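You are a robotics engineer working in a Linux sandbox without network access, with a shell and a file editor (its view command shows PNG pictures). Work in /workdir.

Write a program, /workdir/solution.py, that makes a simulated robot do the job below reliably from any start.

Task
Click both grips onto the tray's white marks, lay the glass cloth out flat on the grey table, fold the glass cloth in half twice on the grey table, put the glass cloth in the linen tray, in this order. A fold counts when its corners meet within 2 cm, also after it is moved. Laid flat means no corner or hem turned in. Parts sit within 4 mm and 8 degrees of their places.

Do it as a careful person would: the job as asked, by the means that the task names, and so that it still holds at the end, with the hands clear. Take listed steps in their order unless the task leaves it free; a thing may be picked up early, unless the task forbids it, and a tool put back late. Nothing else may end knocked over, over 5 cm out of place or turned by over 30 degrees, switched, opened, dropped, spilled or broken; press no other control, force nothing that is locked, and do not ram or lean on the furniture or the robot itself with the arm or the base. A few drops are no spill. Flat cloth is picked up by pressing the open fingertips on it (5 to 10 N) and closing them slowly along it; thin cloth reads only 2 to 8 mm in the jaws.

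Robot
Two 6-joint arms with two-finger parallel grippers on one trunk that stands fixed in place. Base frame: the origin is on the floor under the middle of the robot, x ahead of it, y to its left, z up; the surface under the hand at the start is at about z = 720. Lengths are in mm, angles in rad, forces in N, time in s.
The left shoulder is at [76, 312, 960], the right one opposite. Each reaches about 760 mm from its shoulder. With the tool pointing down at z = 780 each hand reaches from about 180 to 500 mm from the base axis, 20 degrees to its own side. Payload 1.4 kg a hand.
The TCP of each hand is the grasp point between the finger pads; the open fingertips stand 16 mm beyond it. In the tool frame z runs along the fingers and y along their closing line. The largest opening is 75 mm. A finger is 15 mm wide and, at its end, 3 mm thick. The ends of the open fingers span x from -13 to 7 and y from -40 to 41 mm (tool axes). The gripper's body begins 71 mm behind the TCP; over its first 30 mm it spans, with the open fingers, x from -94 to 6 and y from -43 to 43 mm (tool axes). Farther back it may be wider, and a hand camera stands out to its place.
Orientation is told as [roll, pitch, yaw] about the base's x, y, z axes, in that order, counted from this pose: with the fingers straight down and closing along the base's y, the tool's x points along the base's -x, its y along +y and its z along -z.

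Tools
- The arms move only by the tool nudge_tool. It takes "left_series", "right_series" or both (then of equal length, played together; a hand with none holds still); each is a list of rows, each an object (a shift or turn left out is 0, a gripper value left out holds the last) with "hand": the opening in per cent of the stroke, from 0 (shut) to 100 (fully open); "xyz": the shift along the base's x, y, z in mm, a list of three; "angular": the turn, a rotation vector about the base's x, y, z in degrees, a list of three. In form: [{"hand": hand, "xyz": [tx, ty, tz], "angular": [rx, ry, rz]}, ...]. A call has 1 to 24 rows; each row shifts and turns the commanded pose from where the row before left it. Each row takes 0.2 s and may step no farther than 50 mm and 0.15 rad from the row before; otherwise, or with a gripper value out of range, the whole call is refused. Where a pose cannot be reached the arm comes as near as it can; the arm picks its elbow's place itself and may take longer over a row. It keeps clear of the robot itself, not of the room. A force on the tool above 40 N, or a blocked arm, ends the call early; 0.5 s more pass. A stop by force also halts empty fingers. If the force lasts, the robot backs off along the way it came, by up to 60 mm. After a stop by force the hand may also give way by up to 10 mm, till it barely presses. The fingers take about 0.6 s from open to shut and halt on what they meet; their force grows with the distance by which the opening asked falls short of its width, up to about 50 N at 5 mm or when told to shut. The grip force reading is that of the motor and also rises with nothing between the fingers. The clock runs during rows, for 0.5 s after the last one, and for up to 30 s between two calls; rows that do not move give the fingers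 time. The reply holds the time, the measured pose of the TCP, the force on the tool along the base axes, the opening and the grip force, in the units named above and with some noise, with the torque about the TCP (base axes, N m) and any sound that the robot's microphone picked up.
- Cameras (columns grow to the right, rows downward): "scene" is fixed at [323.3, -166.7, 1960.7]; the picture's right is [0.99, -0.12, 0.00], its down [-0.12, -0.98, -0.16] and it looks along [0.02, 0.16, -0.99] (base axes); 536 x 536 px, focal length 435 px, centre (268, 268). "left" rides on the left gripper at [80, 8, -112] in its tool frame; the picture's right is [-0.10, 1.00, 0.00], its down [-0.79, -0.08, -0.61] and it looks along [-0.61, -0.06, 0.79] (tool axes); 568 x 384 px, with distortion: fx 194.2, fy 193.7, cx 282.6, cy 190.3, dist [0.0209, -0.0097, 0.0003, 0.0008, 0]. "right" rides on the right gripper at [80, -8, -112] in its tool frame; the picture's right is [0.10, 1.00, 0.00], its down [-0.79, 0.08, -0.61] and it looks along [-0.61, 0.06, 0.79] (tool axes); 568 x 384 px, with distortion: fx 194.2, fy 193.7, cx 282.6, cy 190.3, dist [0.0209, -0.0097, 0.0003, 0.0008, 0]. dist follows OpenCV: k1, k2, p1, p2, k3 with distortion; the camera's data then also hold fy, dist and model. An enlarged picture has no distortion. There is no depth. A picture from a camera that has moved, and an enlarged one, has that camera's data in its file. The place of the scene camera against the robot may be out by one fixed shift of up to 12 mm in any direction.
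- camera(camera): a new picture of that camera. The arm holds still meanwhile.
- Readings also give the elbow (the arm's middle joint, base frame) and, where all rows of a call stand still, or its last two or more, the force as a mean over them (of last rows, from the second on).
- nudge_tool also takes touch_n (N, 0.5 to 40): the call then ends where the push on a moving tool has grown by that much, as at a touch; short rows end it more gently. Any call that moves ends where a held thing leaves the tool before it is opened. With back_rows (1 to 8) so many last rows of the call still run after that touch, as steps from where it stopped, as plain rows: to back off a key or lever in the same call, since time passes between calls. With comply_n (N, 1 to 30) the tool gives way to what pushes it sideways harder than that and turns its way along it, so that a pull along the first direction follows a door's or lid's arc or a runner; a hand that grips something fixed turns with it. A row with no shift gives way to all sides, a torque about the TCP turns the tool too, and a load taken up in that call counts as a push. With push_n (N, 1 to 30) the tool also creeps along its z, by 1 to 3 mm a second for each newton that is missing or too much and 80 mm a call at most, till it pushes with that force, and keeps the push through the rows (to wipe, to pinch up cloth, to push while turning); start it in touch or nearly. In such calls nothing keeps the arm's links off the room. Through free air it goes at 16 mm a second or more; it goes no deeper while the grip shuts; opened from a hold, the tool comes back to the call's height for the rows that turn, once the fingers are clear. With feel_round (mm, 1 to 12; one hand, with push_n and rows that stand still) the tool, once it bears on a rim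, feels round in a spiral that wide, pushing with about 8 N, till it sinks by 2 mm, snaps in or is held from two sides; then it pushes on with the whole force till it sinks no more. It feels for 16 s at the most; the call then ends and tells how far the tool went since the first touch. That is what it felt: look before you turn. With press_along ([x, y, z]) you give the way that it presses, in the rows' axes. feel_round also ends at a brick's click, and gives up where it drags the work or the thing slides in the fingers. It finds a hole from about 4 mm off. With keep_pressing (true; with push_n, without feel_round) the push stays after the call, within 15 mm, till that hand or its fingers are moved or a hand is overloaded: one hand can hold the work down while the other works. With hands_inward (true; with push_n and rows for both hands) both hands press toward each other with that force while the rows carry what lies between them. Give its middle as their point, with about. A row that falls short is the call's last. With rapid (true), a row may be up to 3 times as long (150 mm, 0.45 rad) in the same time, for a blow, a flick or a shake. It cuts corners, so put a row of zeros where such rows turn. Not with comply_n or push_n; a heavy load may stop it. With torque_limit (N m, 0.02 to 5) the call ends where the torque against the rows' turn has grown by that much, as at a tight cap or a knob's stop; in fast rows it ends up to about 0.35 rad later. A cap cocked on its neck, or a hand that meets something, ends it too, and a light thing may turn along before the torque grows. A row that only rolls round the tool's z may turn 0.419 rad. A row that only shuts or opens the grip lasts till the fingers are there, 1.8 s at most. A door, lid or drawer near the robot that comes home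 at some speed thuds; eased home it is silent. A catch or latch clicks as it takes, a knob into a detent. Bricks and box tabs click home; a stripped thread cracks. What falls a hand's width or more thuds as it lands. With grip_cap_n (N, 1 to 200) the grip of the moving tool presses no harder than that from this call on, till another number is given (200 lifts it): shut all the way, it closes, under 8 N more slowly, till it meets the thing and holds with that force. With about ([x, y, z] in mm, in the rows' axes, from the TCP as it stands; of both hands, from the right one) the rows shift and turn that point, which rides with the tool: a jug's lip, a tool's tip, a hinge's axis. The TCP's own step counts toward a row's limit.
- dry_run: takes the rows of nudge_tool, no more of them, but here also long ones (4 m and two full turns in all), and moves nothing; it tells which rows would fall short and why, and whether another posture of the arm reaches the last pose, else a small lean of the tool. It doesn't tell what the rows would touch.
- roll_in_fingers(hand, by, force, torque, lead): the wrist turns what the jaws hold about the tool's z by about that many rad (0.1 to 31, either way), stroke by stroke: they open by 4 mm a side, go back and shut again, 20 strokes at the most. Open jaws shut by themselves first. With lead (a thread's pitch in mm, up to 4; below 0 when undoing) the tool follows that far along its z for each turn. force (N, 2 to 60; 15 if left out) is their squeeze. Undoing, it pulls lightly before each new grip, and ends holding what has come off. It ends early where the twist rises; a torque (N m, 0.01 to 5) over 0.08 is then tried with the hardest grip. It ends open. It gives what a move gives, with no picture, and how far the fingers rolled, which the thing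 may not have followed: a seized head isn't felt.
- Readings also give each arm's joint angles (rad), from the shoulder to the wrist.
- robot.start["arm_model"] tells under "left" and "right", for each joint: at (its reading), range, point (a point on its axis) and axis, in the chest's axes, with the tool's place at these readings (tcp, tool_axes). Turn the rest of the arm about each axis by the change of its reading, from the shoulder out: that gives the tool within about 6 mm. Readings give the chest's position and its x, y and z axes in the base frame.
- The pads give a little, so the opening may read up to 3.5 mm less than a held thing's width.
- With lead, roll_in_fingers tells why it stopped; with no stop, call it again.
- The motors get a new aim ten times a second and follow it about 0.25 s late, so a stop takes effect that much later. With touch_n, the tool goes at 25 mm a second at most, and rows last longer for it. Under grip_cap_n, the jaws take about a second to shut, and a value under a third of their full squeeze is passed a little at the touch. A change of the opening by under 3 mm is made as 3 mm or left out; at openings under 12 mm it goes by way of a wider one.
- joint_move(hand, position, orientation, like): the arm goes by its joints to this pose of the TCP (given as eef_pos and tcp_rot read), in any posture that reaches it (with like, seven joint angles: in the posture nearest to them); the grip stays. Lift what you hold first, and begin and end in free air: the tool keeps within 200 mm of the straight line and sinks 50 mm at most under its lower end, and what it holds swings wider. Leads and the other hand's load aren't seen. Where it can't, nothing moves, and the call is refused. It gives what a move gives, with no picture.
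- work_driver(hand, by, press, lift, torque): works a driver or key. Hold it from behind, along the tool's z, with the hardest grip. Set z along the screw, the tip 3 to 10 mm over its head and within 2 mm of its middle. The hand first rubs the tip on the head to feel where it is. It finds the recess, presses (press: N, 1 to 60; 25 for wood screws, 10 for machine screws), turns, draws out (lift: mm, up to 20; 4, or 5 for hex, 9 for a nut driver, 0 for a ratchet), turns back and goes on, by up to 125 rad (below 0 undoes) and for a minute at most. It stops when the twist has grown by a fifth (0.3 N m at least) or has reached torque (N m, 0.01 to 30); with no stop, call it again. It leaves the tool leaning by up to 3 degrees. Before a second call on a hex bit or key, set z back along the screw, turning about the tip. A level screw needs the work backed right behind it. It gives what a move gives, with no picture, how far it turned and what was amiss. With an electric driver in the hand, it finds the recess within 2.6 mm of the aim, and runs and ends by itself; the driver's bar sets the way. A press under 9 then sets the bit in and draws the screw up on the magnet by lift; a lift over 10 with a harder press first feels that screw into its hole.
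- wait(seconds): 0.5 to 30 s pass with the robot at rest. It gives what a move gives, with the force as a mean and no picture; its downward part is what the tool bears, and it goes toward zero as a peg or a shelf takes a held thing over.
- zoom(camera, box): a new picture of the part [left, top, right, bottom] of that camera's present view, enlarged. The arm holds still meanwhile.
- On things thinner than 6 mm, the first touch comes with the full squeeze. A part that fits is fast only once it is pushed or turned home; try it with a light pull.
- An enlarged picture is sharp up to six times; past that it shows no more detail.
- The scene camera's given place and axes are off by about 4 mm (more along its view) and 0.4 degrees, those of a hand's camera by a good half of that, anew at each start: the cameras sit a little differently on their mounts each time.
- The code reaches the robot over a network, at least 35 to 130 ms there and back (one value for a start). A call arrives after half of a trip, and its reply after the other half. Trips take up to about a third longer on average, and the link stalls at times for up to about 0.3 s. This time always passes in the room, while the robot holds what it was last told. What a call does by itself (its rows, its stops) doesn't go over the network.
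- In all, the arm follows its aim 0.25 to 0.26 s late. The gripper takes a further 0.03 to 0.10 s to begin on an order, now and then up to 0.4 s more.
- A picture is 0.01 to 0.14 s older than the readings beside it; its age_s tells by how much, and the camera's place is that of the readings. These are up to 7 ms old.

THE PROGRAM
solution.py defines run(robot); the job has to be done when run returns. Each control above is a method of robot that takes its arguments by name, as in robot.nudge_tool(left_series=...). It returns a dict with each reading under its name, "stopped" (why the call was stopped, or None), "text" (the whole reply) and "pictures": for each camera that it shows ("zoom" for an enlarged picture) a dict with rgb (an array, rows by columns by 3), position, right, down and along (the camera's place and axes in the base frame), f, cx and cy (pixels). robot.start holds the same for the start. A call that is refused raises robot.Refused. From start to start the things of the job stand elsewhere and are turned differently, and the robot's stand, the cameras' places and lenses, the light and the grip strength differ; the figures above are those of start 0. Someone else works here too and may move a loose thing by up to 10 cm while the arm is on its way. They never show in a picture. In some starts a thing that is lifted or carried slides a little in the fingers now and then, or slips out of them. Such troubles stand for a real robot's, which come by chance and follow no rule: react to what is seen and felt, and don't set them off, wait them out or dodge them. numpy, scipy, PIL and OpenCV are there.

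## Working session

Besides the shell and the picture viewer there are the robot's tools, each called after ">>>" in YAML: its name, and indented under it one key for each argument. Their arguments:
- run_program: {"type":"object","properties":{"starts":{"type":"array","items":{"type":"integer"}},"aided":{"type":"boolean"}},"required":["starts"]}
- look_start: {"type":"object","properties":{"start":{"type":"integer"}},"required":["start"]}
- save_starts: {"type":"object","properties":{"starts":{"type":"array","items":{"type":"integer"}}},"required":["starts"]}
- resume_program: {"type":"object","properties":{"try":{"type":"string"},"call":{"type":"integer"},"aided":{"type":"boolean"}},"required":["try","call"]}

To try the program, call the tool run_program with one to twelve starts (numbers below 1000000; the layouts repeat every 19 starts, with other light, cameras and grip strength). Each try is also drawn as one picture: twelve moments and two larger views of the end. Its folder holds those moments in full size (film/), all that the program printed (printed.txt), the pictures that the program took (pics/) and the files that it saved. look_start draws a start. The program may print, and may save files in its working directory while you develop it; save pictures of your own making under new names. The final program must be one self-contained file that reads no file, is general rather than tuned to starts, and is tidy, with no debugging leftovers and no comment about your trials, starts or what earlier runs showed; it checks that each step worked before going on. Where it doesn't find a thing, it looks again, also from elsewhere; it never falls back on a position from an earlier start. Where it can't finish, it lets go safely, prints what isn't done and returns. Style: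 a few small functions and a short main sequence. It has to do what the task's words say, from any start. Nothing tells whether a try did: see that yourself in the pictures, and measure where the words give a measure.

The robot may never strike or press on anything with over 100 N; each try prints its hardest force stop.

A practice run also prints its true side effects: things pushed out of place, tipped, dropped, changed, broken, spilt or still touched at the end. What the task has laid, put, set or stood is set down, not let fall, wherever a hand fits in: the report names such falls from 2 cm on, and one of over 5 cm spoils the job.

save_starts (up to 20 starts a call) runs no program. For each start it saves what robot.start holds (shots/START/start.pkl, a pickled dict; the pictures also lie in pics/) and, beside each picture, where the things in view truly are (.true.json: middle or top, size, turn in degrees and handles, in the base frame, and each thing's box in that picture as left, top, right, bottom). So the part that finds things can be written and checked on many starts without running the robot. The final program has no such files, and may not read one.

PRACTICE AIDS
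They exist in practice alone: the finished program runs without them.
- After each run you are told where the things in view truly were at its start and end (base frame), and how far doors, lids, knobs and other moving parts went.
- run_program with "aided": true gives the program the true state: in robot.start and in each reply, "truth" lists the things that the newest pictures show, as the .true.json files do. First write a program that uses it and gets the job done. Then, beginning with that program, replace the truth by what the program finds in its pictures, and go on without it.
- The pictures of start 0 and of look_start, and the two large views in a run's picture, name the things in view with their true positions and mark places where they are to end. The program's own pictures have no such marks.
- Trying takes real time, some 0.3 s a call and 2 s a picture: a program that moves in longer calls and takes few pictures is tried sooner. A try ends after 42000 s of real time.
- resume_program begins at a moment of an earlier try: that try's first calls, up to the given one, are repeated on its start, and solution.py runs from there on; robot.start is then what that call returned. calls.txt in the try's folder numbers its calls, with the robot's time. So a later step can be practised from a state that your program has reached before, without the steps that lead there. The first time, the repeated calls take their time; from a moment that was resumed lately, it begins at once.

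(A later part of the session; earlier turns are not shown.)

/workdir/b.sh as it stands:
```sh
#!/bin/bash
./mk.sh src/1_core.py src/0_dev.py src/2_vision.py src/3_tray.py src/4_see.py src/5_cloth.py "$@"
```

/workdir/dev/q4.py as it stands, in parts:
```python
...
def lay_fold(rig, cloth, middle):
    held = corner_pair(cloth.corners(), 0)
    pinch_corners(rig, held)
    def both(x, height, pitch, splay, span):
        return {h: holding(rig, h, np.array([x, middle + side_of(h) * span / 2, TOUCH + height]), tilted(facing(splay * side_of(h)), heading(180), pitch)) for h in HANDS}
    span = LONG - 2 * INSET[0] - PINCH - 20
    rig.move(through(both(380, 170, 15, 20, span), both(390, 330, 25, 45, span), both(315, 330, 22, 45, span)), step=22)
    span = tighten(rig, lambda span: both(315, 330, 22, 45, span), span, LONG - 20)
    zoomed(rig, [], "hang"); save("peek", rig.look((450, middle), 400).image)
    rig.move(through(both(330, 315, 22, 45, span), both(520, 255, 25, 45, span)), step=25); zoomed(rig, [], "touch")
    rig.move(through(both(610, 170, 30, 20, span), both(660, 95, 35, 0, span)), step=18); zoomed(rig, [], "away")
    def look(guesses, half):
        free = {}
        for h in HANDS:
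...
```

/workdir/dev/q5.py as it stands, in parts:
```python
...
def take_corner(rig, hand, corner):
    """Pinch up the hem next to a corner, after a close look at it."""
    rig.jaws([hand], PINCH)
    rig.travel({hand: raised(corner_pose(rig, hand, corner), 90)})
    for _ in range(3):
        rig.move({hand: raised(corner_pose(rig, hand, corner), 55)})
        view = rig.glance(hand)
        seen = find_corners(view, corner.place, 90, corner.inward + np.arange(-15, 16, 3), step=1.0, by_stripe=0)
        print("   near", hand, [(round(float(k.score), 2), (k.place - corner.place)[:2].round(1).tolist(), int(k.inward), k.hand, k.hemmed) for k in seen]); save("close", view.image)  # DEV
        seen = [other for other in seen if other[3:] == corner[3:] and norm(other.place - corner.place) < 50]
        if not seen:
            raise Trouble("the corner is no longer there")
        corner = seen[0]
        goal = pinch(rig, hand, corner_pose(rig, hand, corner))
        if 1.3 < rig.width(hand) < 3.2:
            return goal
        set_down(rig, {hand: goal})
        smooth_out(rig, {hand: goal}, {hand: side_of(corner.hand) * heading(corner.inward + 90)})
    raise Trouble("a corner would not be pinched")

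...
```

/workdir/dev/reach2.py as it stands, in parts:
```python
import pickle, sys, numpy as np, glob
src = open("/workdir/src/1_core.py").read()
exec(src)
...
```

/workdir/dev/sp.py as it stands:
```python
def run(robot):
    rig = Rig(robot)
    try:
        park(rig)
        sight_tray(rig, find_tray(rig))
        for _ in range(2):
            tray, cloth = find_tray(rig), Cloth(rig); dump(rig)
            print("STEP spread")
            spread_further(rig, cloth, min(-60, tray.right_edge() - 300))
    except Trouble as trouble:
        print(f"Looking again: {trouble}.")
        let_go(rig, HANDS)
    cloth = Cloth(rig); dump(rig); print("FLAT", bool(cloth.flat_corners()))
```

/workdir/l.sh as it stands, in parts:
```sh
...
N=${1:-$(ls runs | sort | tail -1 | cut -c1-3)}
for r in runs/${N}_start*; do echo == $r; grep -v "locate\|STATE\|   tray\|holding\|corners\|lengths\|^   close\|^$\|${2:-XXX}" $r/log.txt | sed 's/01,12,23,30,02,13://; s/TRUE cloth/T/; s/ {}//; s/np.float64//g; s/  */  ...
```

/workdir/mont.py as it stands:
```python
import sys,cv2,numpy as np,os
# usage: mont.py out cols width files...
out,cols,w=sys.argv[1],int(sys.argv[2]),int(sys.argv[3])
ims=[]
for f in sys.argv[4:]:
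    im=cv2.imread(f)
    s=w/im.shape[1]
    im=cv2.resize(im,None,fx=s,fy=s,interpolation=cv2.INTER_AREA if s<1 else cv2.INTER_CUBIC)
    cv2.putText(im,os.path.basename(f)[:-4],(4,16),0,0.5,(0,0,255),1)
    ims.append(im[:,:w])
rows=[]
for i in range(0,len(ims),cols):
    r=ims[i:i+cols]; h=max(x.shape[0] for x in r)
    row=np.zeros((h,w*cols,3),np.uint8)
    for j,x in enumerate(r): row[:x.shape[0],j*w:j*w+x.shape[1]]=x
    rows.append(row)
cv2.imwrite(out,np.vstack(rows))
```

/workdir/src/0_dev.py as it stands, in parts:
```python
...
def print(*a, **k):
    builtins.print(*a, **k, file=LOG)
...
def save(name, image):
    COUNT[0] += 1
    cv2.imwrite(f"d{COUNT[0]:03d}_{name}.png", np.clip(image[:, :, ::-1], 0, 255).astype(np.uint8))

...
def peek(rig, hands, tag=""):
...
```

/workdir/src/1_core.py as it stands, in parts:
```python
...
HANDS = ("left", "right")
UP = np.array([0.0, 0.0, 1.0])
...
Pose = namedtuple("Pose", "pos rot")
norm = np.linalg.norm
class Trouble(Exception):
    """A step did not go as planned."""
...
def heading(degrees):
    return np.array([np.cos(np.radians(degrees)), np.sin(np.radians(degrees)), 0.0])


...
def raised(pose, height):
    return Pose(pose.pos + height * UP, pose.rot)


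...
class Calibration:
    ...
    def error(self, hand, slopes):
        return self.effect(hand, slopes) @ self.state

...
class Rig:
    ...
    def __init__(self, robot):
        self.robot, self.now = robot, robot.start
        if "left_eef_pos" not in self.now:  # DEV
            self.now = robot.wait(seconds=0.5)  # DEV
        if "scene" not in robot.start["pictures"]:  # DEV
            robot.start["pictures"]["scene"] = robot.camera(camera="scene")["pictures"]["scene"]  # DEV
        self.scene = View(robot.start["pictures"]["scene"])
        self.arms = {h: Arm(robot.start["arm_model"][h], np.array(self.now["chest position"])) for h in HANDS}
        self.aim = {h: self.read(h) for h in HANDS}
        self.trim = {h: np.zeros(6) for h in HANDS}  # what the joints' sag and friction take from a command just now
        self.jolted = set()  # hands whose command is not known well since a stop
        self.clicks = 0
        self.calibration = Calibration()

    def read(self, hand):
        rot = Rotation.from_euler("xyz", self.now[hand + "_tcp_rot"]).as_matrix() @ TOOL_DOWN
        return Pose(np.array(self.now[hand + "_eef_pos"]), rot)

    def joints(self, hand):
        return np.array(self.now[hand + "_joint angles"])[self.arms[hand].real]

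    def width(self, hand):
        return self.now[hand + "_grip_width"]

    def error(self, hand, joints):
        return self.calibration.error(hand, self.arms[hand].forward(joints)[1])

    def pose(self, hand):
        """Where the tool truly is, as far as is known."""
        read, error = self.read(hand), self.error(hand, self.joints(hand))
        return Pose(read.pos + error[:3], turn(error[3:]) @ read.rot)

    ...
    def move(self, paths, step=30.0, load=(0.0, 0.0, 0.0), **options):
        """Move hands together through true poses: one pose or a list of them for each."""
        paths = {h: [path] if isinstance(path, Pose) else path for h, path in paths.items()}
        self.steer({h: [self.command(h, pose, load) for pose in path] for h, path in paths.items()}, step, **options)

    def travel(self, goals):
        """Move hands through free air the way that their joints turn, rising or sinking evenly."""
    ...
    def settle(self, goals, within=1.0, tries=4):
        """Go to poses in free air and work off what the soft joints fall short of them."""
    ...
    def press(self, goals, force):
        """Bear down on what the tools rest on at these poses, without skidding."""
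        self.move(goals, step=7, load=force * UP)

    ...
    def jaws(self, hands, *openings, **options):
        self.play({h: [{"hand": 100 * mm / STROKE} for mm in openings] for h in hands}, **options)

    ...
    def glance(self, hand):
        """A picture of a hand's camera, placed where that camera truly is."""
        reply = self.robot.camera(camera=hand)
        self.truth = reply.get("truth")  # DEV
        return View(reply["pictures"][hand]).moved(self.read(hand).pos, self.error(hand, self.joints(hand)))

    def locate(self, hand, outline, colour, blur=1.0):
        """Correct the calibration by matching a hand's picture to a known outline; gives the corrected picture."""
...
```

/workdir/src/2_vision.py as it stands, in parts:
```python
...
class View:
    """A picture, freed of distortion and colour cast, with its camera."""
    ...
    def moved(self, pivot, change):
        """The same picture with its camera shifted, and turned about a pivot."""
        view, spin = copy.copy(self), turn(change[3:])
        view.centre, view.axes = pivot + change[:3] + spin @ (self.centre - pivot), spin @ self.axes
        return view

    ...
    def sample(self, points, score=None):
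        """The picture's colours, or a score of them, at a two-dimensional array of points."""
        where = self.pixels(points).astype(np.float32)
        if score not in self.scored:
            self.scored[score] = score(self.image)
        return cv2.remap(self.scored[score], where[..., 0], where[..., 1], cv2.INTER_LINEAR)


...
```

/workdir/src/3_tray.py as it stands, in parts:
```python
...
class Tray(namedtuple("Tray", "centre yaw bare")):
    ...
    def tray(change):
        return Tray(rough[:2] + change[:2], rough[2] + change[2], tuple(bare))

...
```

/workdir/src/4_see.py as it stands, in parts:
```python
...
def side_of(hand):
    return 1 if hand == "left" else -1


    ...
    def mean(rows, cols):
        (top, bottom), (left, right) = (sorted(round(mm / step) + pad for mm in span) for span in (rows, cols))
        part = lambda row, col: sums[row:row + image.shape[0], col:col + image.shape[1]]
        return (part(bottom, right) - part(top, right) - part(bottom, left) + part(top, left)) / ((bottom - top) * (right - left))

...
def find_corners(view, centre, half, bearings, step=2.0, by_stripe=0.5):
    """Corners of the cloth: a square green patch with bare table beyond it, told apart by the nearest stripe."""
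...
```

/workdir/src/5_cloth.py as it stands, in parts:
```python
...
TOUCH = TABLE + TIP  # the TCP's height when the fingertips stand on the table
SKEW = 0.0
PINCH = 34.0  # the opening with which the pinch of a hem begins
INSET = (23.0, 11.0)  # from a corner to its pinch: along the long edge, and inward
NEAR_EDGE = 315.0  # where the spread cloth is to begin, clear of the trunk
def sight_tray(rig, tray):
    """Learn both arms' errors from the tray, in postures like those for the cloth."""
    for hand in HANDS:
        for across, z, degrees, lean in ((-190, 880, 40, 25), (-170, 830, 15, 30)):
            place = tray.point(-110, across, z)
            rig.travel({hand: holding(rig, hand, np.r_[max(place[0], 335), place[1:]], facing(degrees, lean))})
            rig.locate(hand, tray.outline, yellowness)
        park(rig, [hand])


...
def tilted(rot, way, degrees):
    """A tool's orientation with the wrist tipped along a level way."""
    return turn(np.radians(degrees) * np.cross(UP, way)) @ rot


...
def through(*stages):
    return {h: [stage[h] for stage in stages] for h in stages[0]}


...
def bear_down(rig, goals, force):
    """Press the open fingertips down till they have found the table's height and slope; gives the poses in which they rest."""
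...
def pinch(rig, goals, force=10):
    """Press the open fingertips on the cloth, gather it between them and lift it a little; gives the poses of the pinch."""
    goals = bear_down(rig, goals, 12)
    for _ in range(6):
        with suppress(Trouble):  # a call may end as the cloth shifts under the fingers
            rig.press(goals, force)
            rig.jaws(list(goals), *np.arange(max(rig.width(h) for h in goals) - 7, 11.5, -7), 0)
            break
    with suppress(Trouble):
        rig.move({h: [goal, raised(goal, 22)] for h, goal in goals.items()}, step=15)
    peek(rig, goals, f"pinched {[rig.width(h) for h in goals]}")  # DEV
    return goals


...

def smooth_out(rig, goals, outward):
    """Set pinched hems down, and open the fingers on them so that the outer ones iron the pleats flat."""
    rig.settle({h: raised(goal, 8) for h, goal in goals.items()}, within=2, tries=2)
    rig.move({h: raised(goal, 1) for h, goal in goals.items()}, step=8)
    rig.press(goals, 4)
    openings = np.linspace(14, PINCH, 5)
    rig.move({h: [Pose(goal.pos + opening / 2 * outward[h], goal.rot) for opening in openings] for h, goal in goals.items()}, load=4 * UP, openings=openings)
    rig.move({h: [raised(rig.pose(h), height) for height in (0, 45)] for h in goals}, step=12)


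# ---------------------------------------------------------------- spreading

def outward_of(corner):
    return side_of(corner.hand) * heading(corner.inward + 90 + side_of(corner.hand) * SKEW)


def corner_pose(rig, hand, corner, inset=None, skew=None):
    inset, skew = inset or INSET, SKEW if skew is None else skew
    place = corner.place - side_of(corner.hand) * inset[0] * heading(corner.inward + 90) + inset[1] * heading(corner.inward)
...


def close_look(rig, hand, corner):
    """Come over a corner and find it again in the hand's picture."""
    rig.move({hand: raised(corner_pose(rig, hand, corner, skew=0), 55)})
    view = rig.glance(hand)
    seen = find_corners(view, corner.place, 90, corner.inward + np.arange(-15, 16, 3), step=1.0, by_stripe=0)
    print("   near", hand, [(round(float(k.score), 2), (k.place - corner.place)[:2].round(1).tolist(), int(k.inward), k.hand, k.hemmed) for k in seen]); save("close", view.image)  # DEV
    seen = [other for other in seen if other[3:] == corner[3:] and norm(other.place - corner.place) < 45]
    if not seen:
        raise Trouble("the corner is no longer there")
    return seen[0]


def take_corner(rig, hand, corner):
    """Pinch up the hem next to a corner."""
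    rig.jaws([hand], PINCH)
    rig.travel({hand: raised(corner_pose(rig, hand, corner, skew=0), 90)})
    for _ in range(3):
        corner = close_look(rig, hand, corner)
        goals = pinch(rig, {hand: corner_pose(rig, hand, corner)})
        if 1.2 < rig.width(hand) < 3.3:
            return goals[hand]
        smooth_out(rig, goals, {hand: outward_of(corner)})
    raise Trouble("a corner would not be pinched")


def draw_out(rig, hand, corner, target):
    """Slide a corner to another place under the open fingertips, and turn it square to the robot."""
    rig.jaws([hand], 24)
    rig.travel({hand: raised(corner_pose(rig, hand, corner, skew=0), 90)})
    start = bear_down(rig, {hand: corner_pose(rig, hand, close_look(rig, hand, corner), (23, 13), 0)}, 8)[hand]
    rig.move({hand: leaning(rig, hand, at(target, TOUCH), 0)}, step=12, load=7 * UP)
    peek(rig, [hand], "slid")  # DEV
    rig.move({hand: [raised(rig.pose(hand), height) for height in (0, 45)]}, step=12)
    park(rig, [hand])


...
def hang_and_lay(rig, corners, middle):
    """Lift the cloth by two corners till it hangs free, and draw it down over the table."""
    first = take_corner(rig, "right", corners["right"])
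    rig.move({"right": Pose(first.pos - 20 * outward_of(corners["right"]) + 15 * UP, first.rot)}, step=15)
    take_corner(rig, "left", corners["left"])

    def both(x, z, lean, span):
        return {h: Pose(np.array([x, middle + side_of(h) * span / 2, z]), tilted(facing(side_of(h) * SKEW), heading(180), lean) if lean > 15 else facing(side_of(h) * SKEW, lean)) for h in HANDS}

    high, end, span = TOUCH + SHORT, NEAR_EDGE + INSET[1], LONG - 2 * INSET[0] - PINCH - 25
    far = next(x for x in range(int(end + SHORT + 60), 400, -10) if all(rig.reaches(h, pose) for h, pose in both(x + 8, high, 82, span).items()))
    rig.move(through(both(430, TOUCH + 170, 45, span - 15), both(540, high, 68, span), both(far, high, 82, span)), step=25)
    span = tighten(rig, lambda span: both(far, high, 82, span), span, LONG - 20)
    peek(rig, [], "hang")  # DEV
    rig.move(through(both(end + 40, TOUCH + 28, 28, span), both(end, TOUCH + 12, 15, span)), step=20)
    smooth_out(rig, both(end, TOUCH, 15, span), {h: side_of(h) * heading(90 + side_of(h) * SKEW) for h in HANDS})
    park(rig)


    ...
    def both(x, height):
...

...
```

View /workdir/m.png

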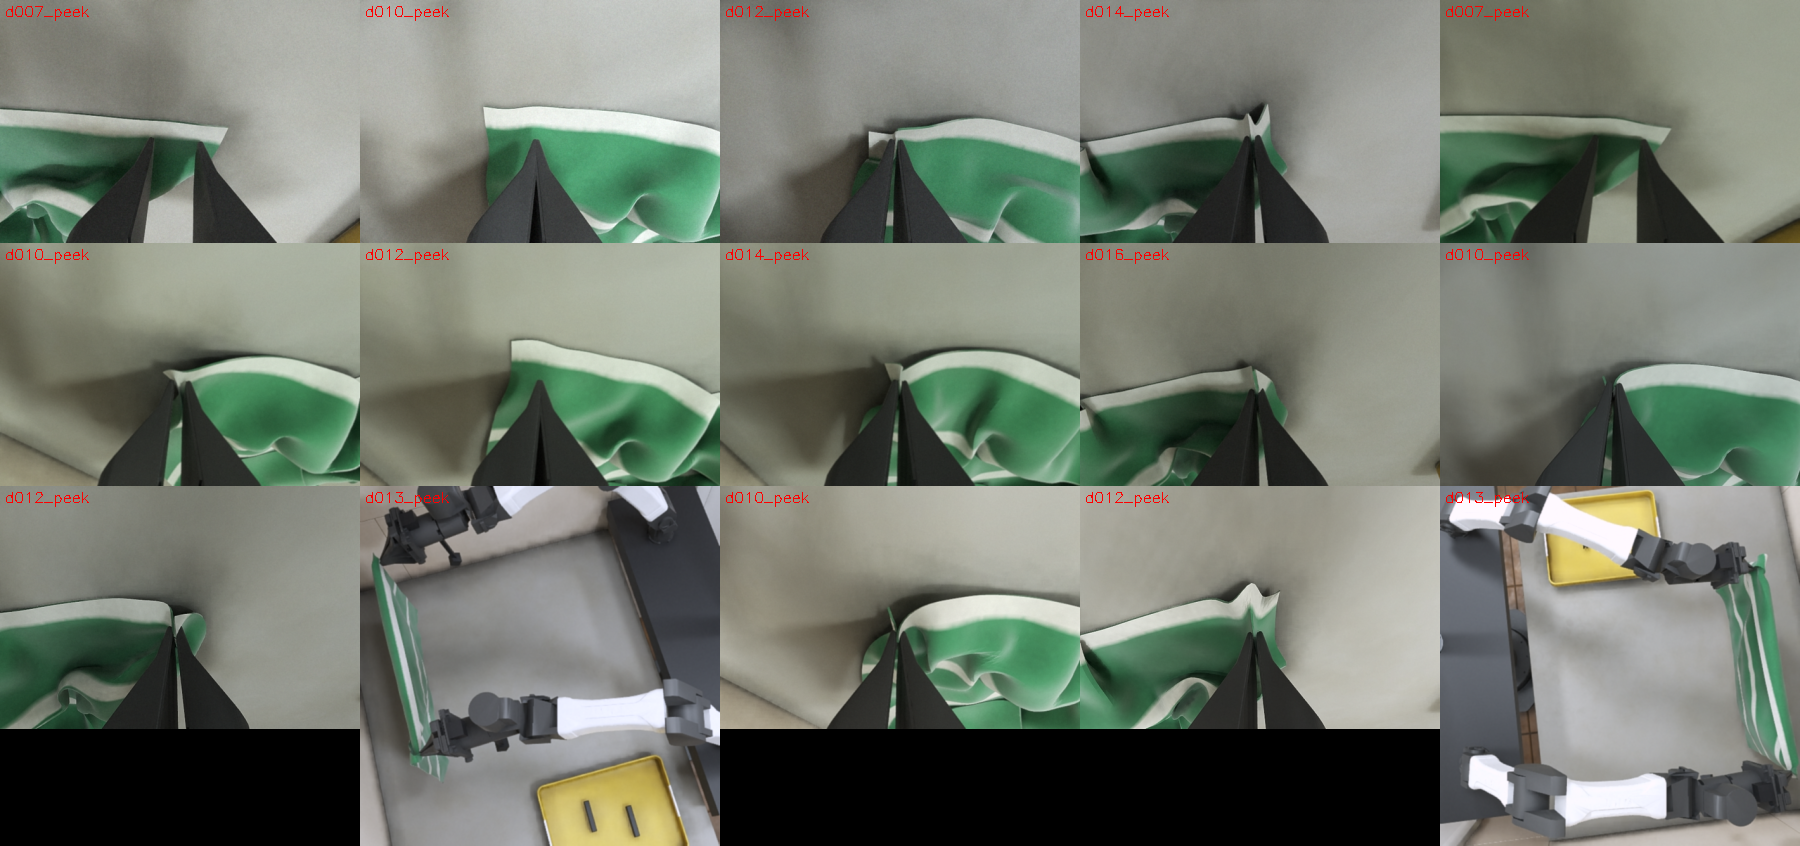

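```bash
cd /workdir; for s in 2 3; do echo == $s; grep "near\|pinched\|felt\|note\|span" runs/096_start$s/log.txt | sed 's/np.float64//g' | cut -c1-130 | tail -n +3; done; python3 mont.py m.png 5 360 $(ls runs/096_start2/d*peek.png) $(ls runs/096_start3/d*peek.png | head -5) $(ls runs/096_start6/d*peek.png | tail -3) $(ls runs/096_start0/d*peek.png | tail -3)
```

```text
== 2
   near right [(0.93, [-12.9, -9.3], -30, 'right', True)]
      felt [((1.2), (0.15))] [10.8] [array([ 1. , -0.2, -0.1])]
   peek pinched [0.0] [[282, -303, 757]] c0 [349  33 721] 0-3 [ 86 357  -1] 1-2 [ 99 148 -10] 0-1 [-187  129    0] 3-2 [-174  -80 
   near right [(0.91, [-17.5, -36.2], -15, 'right', True)]
      felt [((-0.9), (0.18))] [15.1] [array([ 4.1, -1.1,  0.1])]
   peek pinched [1.9] [[266, -335, 758]] c0 [349  33 721] 0-3 [ 89 381 -16] 1-2 [100 148  -3] 0-1 [-187  129    0] 3-2 [-176 -104 
   near left [(0.93, [-1.9, -3.3], -6, 'left', True)]
      felt [((-0.8), (-0.37))] [18.6] [array([-2.2, -2.2,  0. ])]
   peek pinched [2.7] [[353, 7, 755]] c0 [340  18 724] 0-3 [ 70 347 -14] 1-2 [103 150  -3] 0-1 [-199  112    3] 3-2 [-166  -85   1
   note: 110.0 ['stopped in row 11 (right hand): the held thing left the tool; the commanded pose is now the measured one']
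== 3
      felt [((-0.2), (0.01))] [8.7] [array([-0.3,  0.5,  0. ])]
   near right [(0.93, [-18.7, -1.3], -30, 'right', True)]
      felt [((1.5), (0.08))] [13.8] [array([ 1.1, -0.4, -0.1])]
   peek pinched [6.4] [[323, -310, 756]] c0 [377  31 721] 0-3 [ 44 341 -10] 1-2 [ 87 156  -9] 0-1 [-196  120    0] 3-2 [-153  -65 
   near right [(0.86, [-0.1, -13.9], -15, 'right', True)]
      felt [((-0.0), (0.07))] [13.4] [array([-1.4,  0.1,  0. ])]
   peek pinched [0.0] [[317, -317, 756]] c0 [377  31 721] 0-3 [ 68 352  -1] 1-2 [ 89 157  -8] 0-1 [-196  120    0] 3-2 [-175  -75 
   near right [(0.96, [-12.6, -18.3], -12, 'right', True)]
      felt [((0.1), (0.47))] [12.0] [array([-1.7,  2.3, -0. ])]
      felt [((-0.1), (0.32))] [11.7] [array([0.1, 1.1, 0. ])]
   peek pinched [2.2] [[304, -331, 758]] c0 [377  31 721] 0-3 [ 67 363 -10] 1-2 [ 92 158  -8] 0-1 [-196  120    0] 3-2 [-171  -85 
   near left [(0.89, [-0.2, -4.5], -9, 'left', True)]
      felt [((2.8), (-0.06))] [14.6] [array([-3.7,  0.2, -0. ])]
      felt [((0.1), (0.07))] [16.4] [array([-0.4, -0.2, -0. ])]
   peek pinched [2.2] [[378, -4, 754]] c0 [366   9 735] 0-3 [ 45 323   9] 1-2 [ 94 162  -8] 0-1 [-209   94   14] 3-2 [-160  -67   
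   span 459.0 440.0
```

View /workdir/m.png

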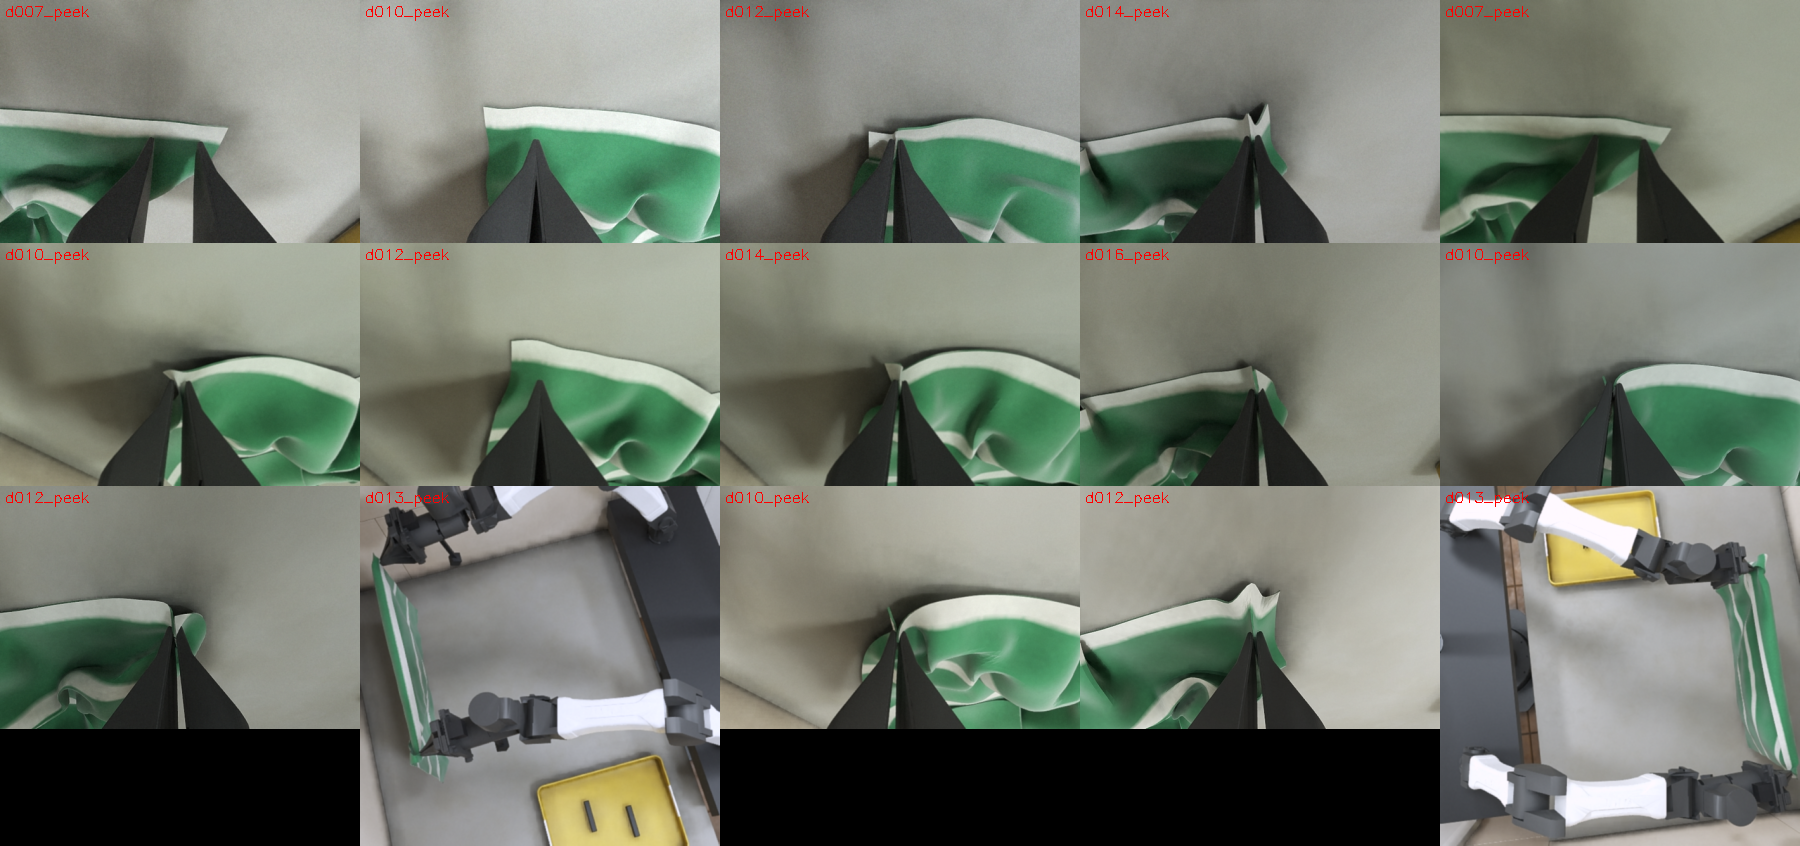

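```bash
cd /workdir; python3 - <<'EOF'
s = open('/workdir/src/5_cloth.py').read()
s = s.replace('''PINCH = 34.0  # the opening with which the pinch of a hem begins
INSET = (23.0, 11.0)''', '''PINCH = 43.0  # the opening with which the pinch of a hem begins
INSET = (22.5, 6.0)''')
a = s.index('def smooth_out'); b = s.index('# ---------------------------------------------------------------- spreading')
s = s[:a] + '''def smooth_out(rig, goals, outward, slide=0.0):
    """Set pinched hems down, open the fingers on them so that the outer ones iron the pleats flat, and slide them toward the robot."""
    rig.settle({h: raised(goal, 8) for h, goal in goals.items()}, within=2, tries=2)
    rig.move({h: raised(goal, 1) for h, goal in goals.items()}, step=8)
    rig.press(goals, 5)
    openings = np.linspace(14, PINCH, 4)
    paths = {h: [Pose(goal.pos + opening / 2 * outward[h], goal.rot) for opening in openings] for h, goal in goals.items()}
    rig.move(paths, load=5 * UP, openings=openings)
    peek(rig, goals, "opened")  # DEV
    rig.move({h: Pose(path[-1].pos + slide * (heading(180) + 0.2 * outward[h]), path[-1].rot) for h, path in paths.items()}, step=12, load=5 * UP)
    rig.move({h: [raised(rig.pose(h), height) for height in (0, 45)] for h in goals}, step=12)


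''' + s[b:]
s = s.replace('''    rig.move(through(both(end + 40, TOUCH + 28, 28, span), both(end, TOUCH + 12, 15, span)), step=20)
    smooth_out(rig, both(end, TOUCH, 15, span), {h: side_of(h) * heading(90 + side_of(h) * SKEW) for h in HANDS})''',
'''    rig.move(through(both(end + 32, TOUCH + 32, 20, span), both(end + 32, TOUCH + 20, 15, span)), step=20)
    smooth_out(rig, both(end + 35, TOUCH, 15, span), {h: side_of(h) * heading(90 + side_of(h) * SKEW) for h in HANDS}, 35)''')
s = s.replace("LONG - 2 * INSET[0] - PINCH - 25", "LONG - 2 * INSET[0] - PINCH - 20")
s = s.replace('''        goals = pinch(rig, {hand: corner_pose(rig, hand, corner)})
''', '''        goal = corner_pose(rig, hand, corner)
        goals = pinch(rig, {hand: Pose(goal.pos, tilted(goal.rot, outward_of(corner), 0.7))})
''')
s = s.replace('''    goals = bear_down(rig, goals, 12)
''', '''    goals = bear_down(rig, goals, 12)
    peek(rig, goals, "pressed")  # DEV
''')
open('/workdir/src/5_cloth.py','w').write(s)
EOF
./b.sh dev/sp.py
```

```text
built
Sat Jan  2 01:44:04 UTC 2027
```

>>> run_program:
  starts: [0,2,3,9]
  aided: true

```text
start 0: the program ran to its end; ended at 118 s after 95 calls; force stops 0; side effects: none; picture: runs/097_start0/film.png
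truly, at the start (base frame, mm): linen tray middle [442.0, 261.0, 740.0], turned -90.0 degrees; tray grip middle [393.0, 281.0, 736.0], turned -90.0 degrees; tray grip middle [492.0, 241.0, 736.0], turned -90.0 degrees; glass cloth middle [489.0, -268.0, 738.0], its own corners [[434.0, -154.0, 721.0], [576.0, -178.0, 721.0], [482.0, -300.0, 743.0], [325.0, -360.0, 722.0]], 30% lying open; grey table top [597.0, -61.0, 720.0], turned -90.0 degrees; linen tray top [442.0, 261.0, 725.0], turned 0.0 degrees
truly, at the end (base frame, mm): linen tray middle [442.0, 261.0, 740.0], turned -90.0 degrees; tray grip middle [393.0, 281.0, 736.0], turned -90.0 degrees; tray grip middle [492.0, 241.0, 736.0], turned -90.0 degrees; glass cloth middle [496.0, -148.0, 721.0], its own corners [[322.0, 95.0, 723.0], [657.0, 96.0, 721.0], [666.0, -392.0, 721.0], [336.0, -383.0, 721.0]], 100% lying open; grey table top [597.0, -61.0, 720.0], turned -90.0 degrees; linen tray top [442.0, 261.0, 725.0], turned 0.0 degrees

start 2: the program ran to its end; ended at 118 s after 102 calls; force stops 0; side effects: none; picture: runs/097_start2/film.png
truly, at the start (base frame, mm): linen tray middle [405.0, 291.0, 740.0], turned -80.0 degrees; tray grip middle [352.0, 303.0, 736.0], turned -80.0 degrees; tray grip middle [457.0, 280.0, 736.0], turned -80.0 degrees; glass cloth middle [439.0, -218.0, 738.0], its own corners [[384.0, -104.0, 721.0], [526.0, -128.0, 721.0], [432.0, -250.0, 743.0], [275.0, -310.0, 722.0]], 30% lying open; grey table top [547.0, -11.0, 720.0], turned -90.0 degrees; linen tray top [405.0, 291.0, 725.0], turned 10.0 degrees
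truly, at the end (base frame, mm): linen tray middle [405.0, 291.0, 740.0], turned -80.0 degrees; tray grip middle [352.0, 303.0, 736.0], turned -80.0 degrees; tray grip middle [457.0, 280.0, 736.0], turned -80.0 degrees; glass cloth middle [491.0, -131.0, 721.0], its own corners [[328.0, 124.0, 721.0], [661.0, 102.0, 721.0], [649.0, -381.0, 721.0], [343.0, -355.0, 721.0]], 96% lying open; grey table top [547.0, -11.0, 720.0], turned -90.0 degrees; linen tray top [405.0, 291.0, 725.0], turned 10.0 degrees

start 3: the program ran to its end; ended at 106 s after 97 calls; force stops 0; side effects: none; picture: runs/097_start3/film.png
truly, at the start (base frame, mm): linen tray middle [454.0, 299.0, 740.0], turned -93.0 degrees; tray grip middle [405.0, 321.0, 736.0], turned -93.0 degrees; tray grip middle [503.0, 276.0, 736.0], turned -93.0 degrees; glass cloth middle [489.0, -218.0, 738.0], its own corners [[434.0, -104.0, 721.0], [576.0, -128.0, 721.0], [482.0, -250.0, 743.0], [325.0, -310.0, 722.0]], 30% lying open; grey table top [597.0, -11.0, 720.0], turned -90.0 degrees; linen tray top [454.0, 299.0, 725.0], turned -3.0 degrees
truly, at the end (base frame, mm): linen tray middle [454.0, 299.0, 740.0], turned -93.0 degrees; tray grip middle [405.0, 321.0, 736.0], turned -93.0 degrees; tray grip middle [503.0, 276.0, 736.0], turned -93.0 degrees; glass cloth middle [501.0, -107.0, 721.0], its own corners [[336.0, 144.0, 721.0], [666.0, 132.0, 721.0], [664.0, -355.0, 721.0], [336.0, -352.0, 721.0]], 99% lying open; grey table top [597.0, -11.0, 720.0], turned -90.0 degrees; linen tray top [454.0, 299.0, 725.0], turned -3.0 degrees

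start 9: the program ran to its end; ended at 127 s after 98 calls; force stops 0; side effects: none; picture: runs/097_start9/film.png
truly, at the start (base frame, mm): linen tray middle [505.0, 218.0, 740.0], turned -92.0 degrees; tray grip middle [456.0, 240.0, 736.0], turned -92.0 degrees; tray grip middle [555.0, 196.0, 736.0], turned -92.0 degrees; glass cloth middle [539.0, -318.0, 738.0], its own corners [[484.0, -204.0, 721.0], [626.0, -228.0, 721.0], [532.0, -350.0, 743.0], [375.0, -410.0, 722.0]], 30% lying open; grey table top [647.0, -111.0, 720.0], turned -90.0 degrees; linen tray top [505.0, 218.0, 725.0], turned -2.0 degrees
truly, at the end (base frame, mm): linen tray middle [505.0, 218.0, 740.0], turned -92.0 degrees; tray grip middle [456.0, 240.0, 736.0], turned -92.0 degrees; tray grip middle [555.0, 196.0, 736.0], turned -92.0 degrees; glass cloth middle [501.0, -203.0, 722.0], its own corners [[339.0, 45.0, 721.0], [648.0, 38.0, 722.0], [667.0, -450.0, 721.0], [361.0, -431.0, 721.0]], 94% lying open; grey table top [647.0, -111.0, 720.0], turned -90.0 degrees; linen tray top [505.0, 218.0, 725.0], turned -2.0 degrees
```

```bash
cd /workdir; ./st.py 097 | cut -c1-300; grep FLAT runs/097*/log.txt | tr '\n' ' '; python3 mont.py m.png 8 240 $(for s in 0 2 3 9; do ls runs/097_start$s/d*peek.png | tail -7;  ls runs/097_start$s/d*cloth.png | sed -n '$p'; done)
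```

```text
097_start0 t 117.3 grips ; spread 0.42 h54 ; spread w2.3 w2.3 1.0 h12
097_start2 t 117.7 grips ; spread 0.41 h62 ; spread w1.5 w2.3 0.96 h22
097_start3 t 105.9 grips ; spread 0.42 h54 ; spread w1.7 w2.2 0.99 h11
097_start9 t 126.5 grips ; spread 0.42 h62 ; spread w1.7 w2.2 0.94 h22
runs/097_start0/log.txt:FLAT True runs/097_start2/log.txt:FLAT True runs/097_start3/log.txt:FLAT True runs/097_start9/log.txt:FLAT False 
```

View /workdir/m.png

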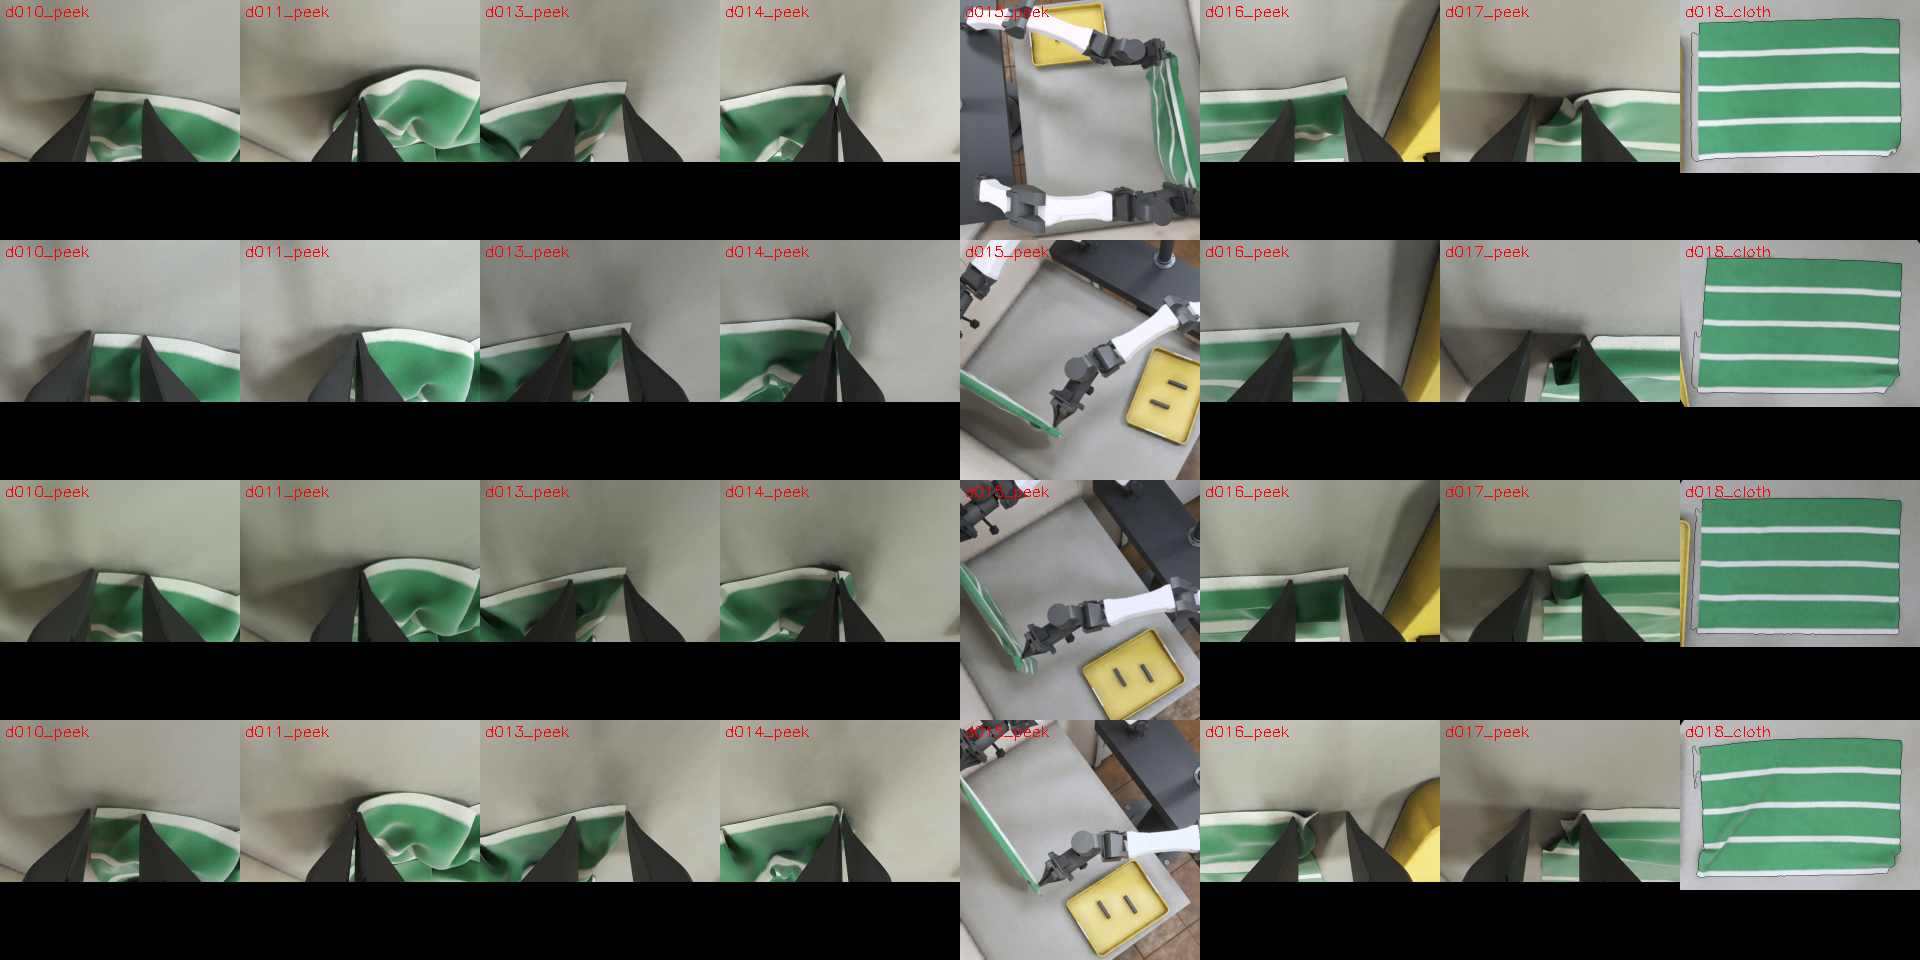

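```bash
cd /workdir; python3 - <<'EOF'
s = open('/workdir/src/1_core.py').read()
s = s.replace('''        self.clicks = 0
''', '''        self.mount = dict.fromkeys(HANDS, 0.0)  # how far each camera sits off its given place, along the closing line
        self.clicks = 0
''')
s = s.replace('''        return View(reply["pictures"][hand]).moved(self.read(hand).pos, self.error(hand, self.joints(hand)))
''', '''        read = self.read(hand)
        view = View(reply["pictures"][hand]).moved(read.pos, np.r_[self.mount[hand] * read.rot[:, 1], 0, 0, 0])
        return view.moved(read.pos, self.error(hand, self.joints(hand)))

    def sight_fingers(self, hand):
        """Learn how a camera sits from where it shows the shut fingers against the table."""
        self.jaws([hand], 0)
        pose, across = self.pose(hand), np.arange(-20, 20.1, 0.25)
        backs = np.array([[[5, y, z] for y in across] for z in range(4, 11)]) @ pose.rot.T + pose.pos
        light = self.glance(hand).sample(backs, lightness).mean(0)
        dark = np.nonzero(light < 0.55 * min(light[0], light[-1]) + 0.45 * light.min())[0]
        print("   fingers", hand, across[dark[[0, -1]]], light[[0, -1]], light.min())  # DEV
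        self.mount[hand] -= np.clip(across[dark[[0, -1]]].mean(), -4, 4)
''')
open('/workdir/src/1_core.py','w').write(s)
s = open('/workdir/src/5_cloth.py').read()
s = s.replace('''            rig.locate(hand, tray.outline, yellowness)
        park''', '''            rig.sight_fingers(hand)
            rig.locate(hand, tray.outline, yellowness)
        park''')
s = s.replace('''PINCH = 43.0  # the opening with which the pinch of a hem begins
INSET = (22.5, 6.0)''', '''PINCH = 42.0  # the opening with which the pinch of a hem begins
INSET = (25.0, 7.0)''')
a = s.index('def close_look'); b = s.index('def draw_out')
s = s[:a] + '''def close_look(rig, hand, corner, within):
    """Find a corner again in the hand's picture."""
    view = rig.glance(hand)
    seen = find_corners(view, corner.place, within + 45, corner.inward + np.arange(-15, 16, 3), step=0.5 if within < 30 else 1.0, by_stripe=0)
    print("   near", hand, [(round(float(k.score), 2), (k.place - corner.place)[:2].round(1).tolist(), int(k.inward), k.hand, k.hemmed) for k in seen]); save("close", view.image)  # DEV
    seen = [other for other in seen if other[3:] == corner[3:] and norm(other.place - corner.place) < within]
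    if not seen:
        raise Trouble("the corner is no longer there")
    return seen[0]


def take_corner(rig, hand, corner):
    """Pinch up the hem next to a corner, with the outer finger just on its edge."""
    rig.jaws([hand], 62)
    rig.travel({hand: raised(corner_pose(rig, hand, corner), 90)})
    for _ in range(3):
        rig.jaws([hand], 62)
        rig.move({hand: raised(corner_pose(rig, hand, corner), 55)})
        corner = close_look(rig, hand, corner, 45)
        rig.settle({hand: raised(corner_pose(rig, hand, corner), 8)}, within=1.5)
        corner = close_look(rig, hand, corner, 15)
        rig.jaws([hand], PINCH)
        goals = pinch(rig, {hand: corner_pose(rig, hand, corner)})
        if 1.2 < rig.width(hand) < 3.3:
            return goals[hand]
        smooth_out(rig, goals, {hand: outward_of(corner)})
    raise Trouble("a corner would not be pinched")


''' + s[b:]
s = s.replace('''    start = bear_down(rig, {hand: corner_pose(rig, hand, close_look(rig, hand, corner), (23, 13), 0)}, 8)[hand]
''', '''    rig.move({hand: raised(corner_pose(rig, hand, corner), 55)})
    bear_down(rig, {hand: corner_pose(rig, hand, close_look(rig, hand, corner, 45), (23, 13))}, 8)
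''')
s = s.replace("for h in HANDS}, 35)", "for h in HANDS}, 50)")
open('/workdir/src/5_cloth.py','w').write(s)
EOF
./b.sh dev/sp.py
```

```text
built
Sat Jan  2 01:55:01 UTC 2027
```

>>> run_program:
  starts: [0,2,5,9]
  aided: true

```text
start 0: the program ran to its end; ended at 132 s after 114 calls; force stops 0; side effects: none; picture: runs/098_start0/film.png
truly, at the start (base frame, mm): linen tray middle [442.0, 261.0, 740.0], turned -90.0 degrees; tray grip middle [393.0, 281.0, 736.0], turned -90.0 degrees; tray grip middle [492.0, 241.0, 736.0], turned -90.0 degrees; glass cloth middle [489.0, -268.0, 738.0], its own corners [[434.0, -154.0, 721.0], [576.0, -178.0, 721.0], [482.0, -300.0, 743.0], [325.0, -360.0, 722.0]], 30% lying open; grey table top [597.0, -61.0, 720.0], turned -90.0 degrees; linen tray top [442.0, 261.0, 725.0], turned 0.0 degrees
truly, at the end (base frame, mm): linen tray middle [442.0, 261.0, 740.0], turned -90.0 degrees; tray grip middle [393.0, 281.0, 736.0], turned -90.0 degrees; tray grip middle [492.0, 241.0, 736.0], turned -90.0 degrees; glass cloth middle [478.0, -167.0, 721.0], its own corners [[315.0, 85.0, 722.0], [647.0, 69.0, 721.0], [639.0, -417.0, 721.0], [304.0, -407.0, 722.0]], 98% lying open; grey table top [597.0, -61.0, 720.0], turned -90.0 degrees; linen tray top [442.0, 261.0, 725.0], turned 0.0 degrees

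start 2: the program ran to its end; ended at 116 s after 110 calls; force stops 0; side effects: none; picture: runs/098_start2/film.png
truly, at the start (base frame, mm): linen tray middle [405.0, 291.0, 740.0], turned -80.0 degrees; tray grip middle [352.0, 303.0, 736.0], turned -80.0 degrees; tray grip middle [457.0, 280.0, 736.0], turned -80.0 degrees; glass cloth middle [439.0, -218.0, 738.0], its own corners [[384.0, -104.0, 721.0], [526.0, -128.0, 721.0], [432.0, -250.0, 743.0], [275.0, -310.0, 722.0]], 30% lying open; grey table top [547.0, -11.0, 720.0], turned -90.0 degrees; linen tray top [405.0, 291.0, 725.0], turned 10.0 degrees
truly, at the end (base frame, mm): linen tray middle [405.0, 291.0, 740.0], turned -80.0 degrees; tray grip middle [352.0, 303.0, 736.0], turned -80.0 degrees; tray grip middle [457.0, 280.0, 736.0], turned -80.0 degrees; glass cloth middle [430.0, -186.0, 736.0], its own corners [[359.0, 29.0, 721.0], [537.0, -96.0, 721.0], [435.0, -245.0, 731.0], [271.0, -307.0, 721.0]], 41% lying open; grey table top [547.0, -11.0, 720.0], turned -90.0 degrees; linen tray top [405.0, 291.0, 725.0], turned 10.0 degrees

start 5: the program crashed; ended at 11 s after 11 calls; force stops 0; side effects: none; picture: runs/098_start5/film.png
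truly, at the start (base frame, mm): linen tray middle [447.0, 250.0, 740.0], turned -99.0 degrees; tray grip middle [401.0, 278.0, 736.0], turned -99.0 degrees; tray grip middle [493.0, 222.0, 736.0], turned -99.0 degrees; glass cloth middle [489.0, -268.0, 738.0], its own corners [[434.0, -154.0, 721.0], [576.0, -178.0, 721.0], [482.0, -300.0, 743.0], [325.0, -360.0, 722.0]], 30% lying open; grey table top [597.0, -61.0, 720.0], turned -90.0 degrees; linen tray top [447.0, 250.0, 725.0], turned -9.0 degrees
truly, at the end (base frame, mm): linen tray middle [447.0, 250.0, 740.0], turned -99.0 degrees; tray grip middle [401.0, 278.0, 736.0], turned -99.0 degrees; tray grip middle [493.0, 222.0, 736.0], turned -99.0 degrees; glass cloth middle [489.0, -268.0, 738.0], its own corners [[434.0, -154.0, 721.0], [576.0, -178.0, 721.0], [482.0, -300.0, 743.0], [325.0, -360.0, 722.0]], 30% lying open; grey table top [597.0, -61.0, 720.0], turned -90.0 degrees; linen tray top [447.0, 250.0, 725.0], turned -9.0 degrees
Traceback (most recent call last):
  File "solution.py", line 1221, in run
    sight_tray(rig, find_tray(rig))
    ~~~~~~~~~~^^^^^^^^^^^^^^^^^^^^^
  File "solution.py", line 920, in sight_tray
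    rig.sight_fingers(hand)
    ~~~~~~~~~~~~~~~~~^^^^^^
  File "solution.py", line 297, in sight_fingers
    print("   fingers", hand, across[dark[[0, -1]]], light[[0, -1]], light.min())  # DEV
                                     ~~~~^^^^^^^^^
IndexError: index 0 is out of bounds for axis 0 with size 0

start 9: the program ran to its end; ended at 127 s after 110 calls; force stops 0; side effects: none; picture: runs/098_start9/film.png
truly, at the start (base frame, mm): linen tray middle [505.0, 218.0, 740.0], turned -92.0 degrees; tray grip middle [456.0, 240.0, 736.0], turned -92.0 degrees; tray grip middle [555.0, 196.0, 736.0], turned -92.0 degrees; glass cloth middle [539.0, -318.0, 738.0], its own corners [[484.0, -204.0, 721.0], [626.0, -228.0, 721.0], [532.0, -350.0, 743.0], [375.0, -410.0, 722.0]], 30% lying open; grey table top [647.0, -111.0, 720.0], turned -90.0 degrees; linen tray top [505.0, 218.0, 725.0], turned -2.0 degrees
truly, at the end (base frame, mm): linen tray middle [505.0, 218.0, 740.0], turned -92.0 degrees; tray grip middle [456.0, 240.0, 736.0], turned -92.0 degrees; tray grip middle [555.0, 196.0, 736.0], turned -92.0 degrees; glass cloth middle [476.0, -207.0, 722.0], its own corners [[316.0, 32.0, 721.0], [627.0, 39.0, 721.0], [641.0, -448.0, 721.0], [331.0, -457.0, 722.0]], 92% lying open; grey table top [647.0, -111.0, 720.0], turned -90.0 degrees; linen tray top [505.0, 218.0, 725.0], turned -2.0 degrees
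```

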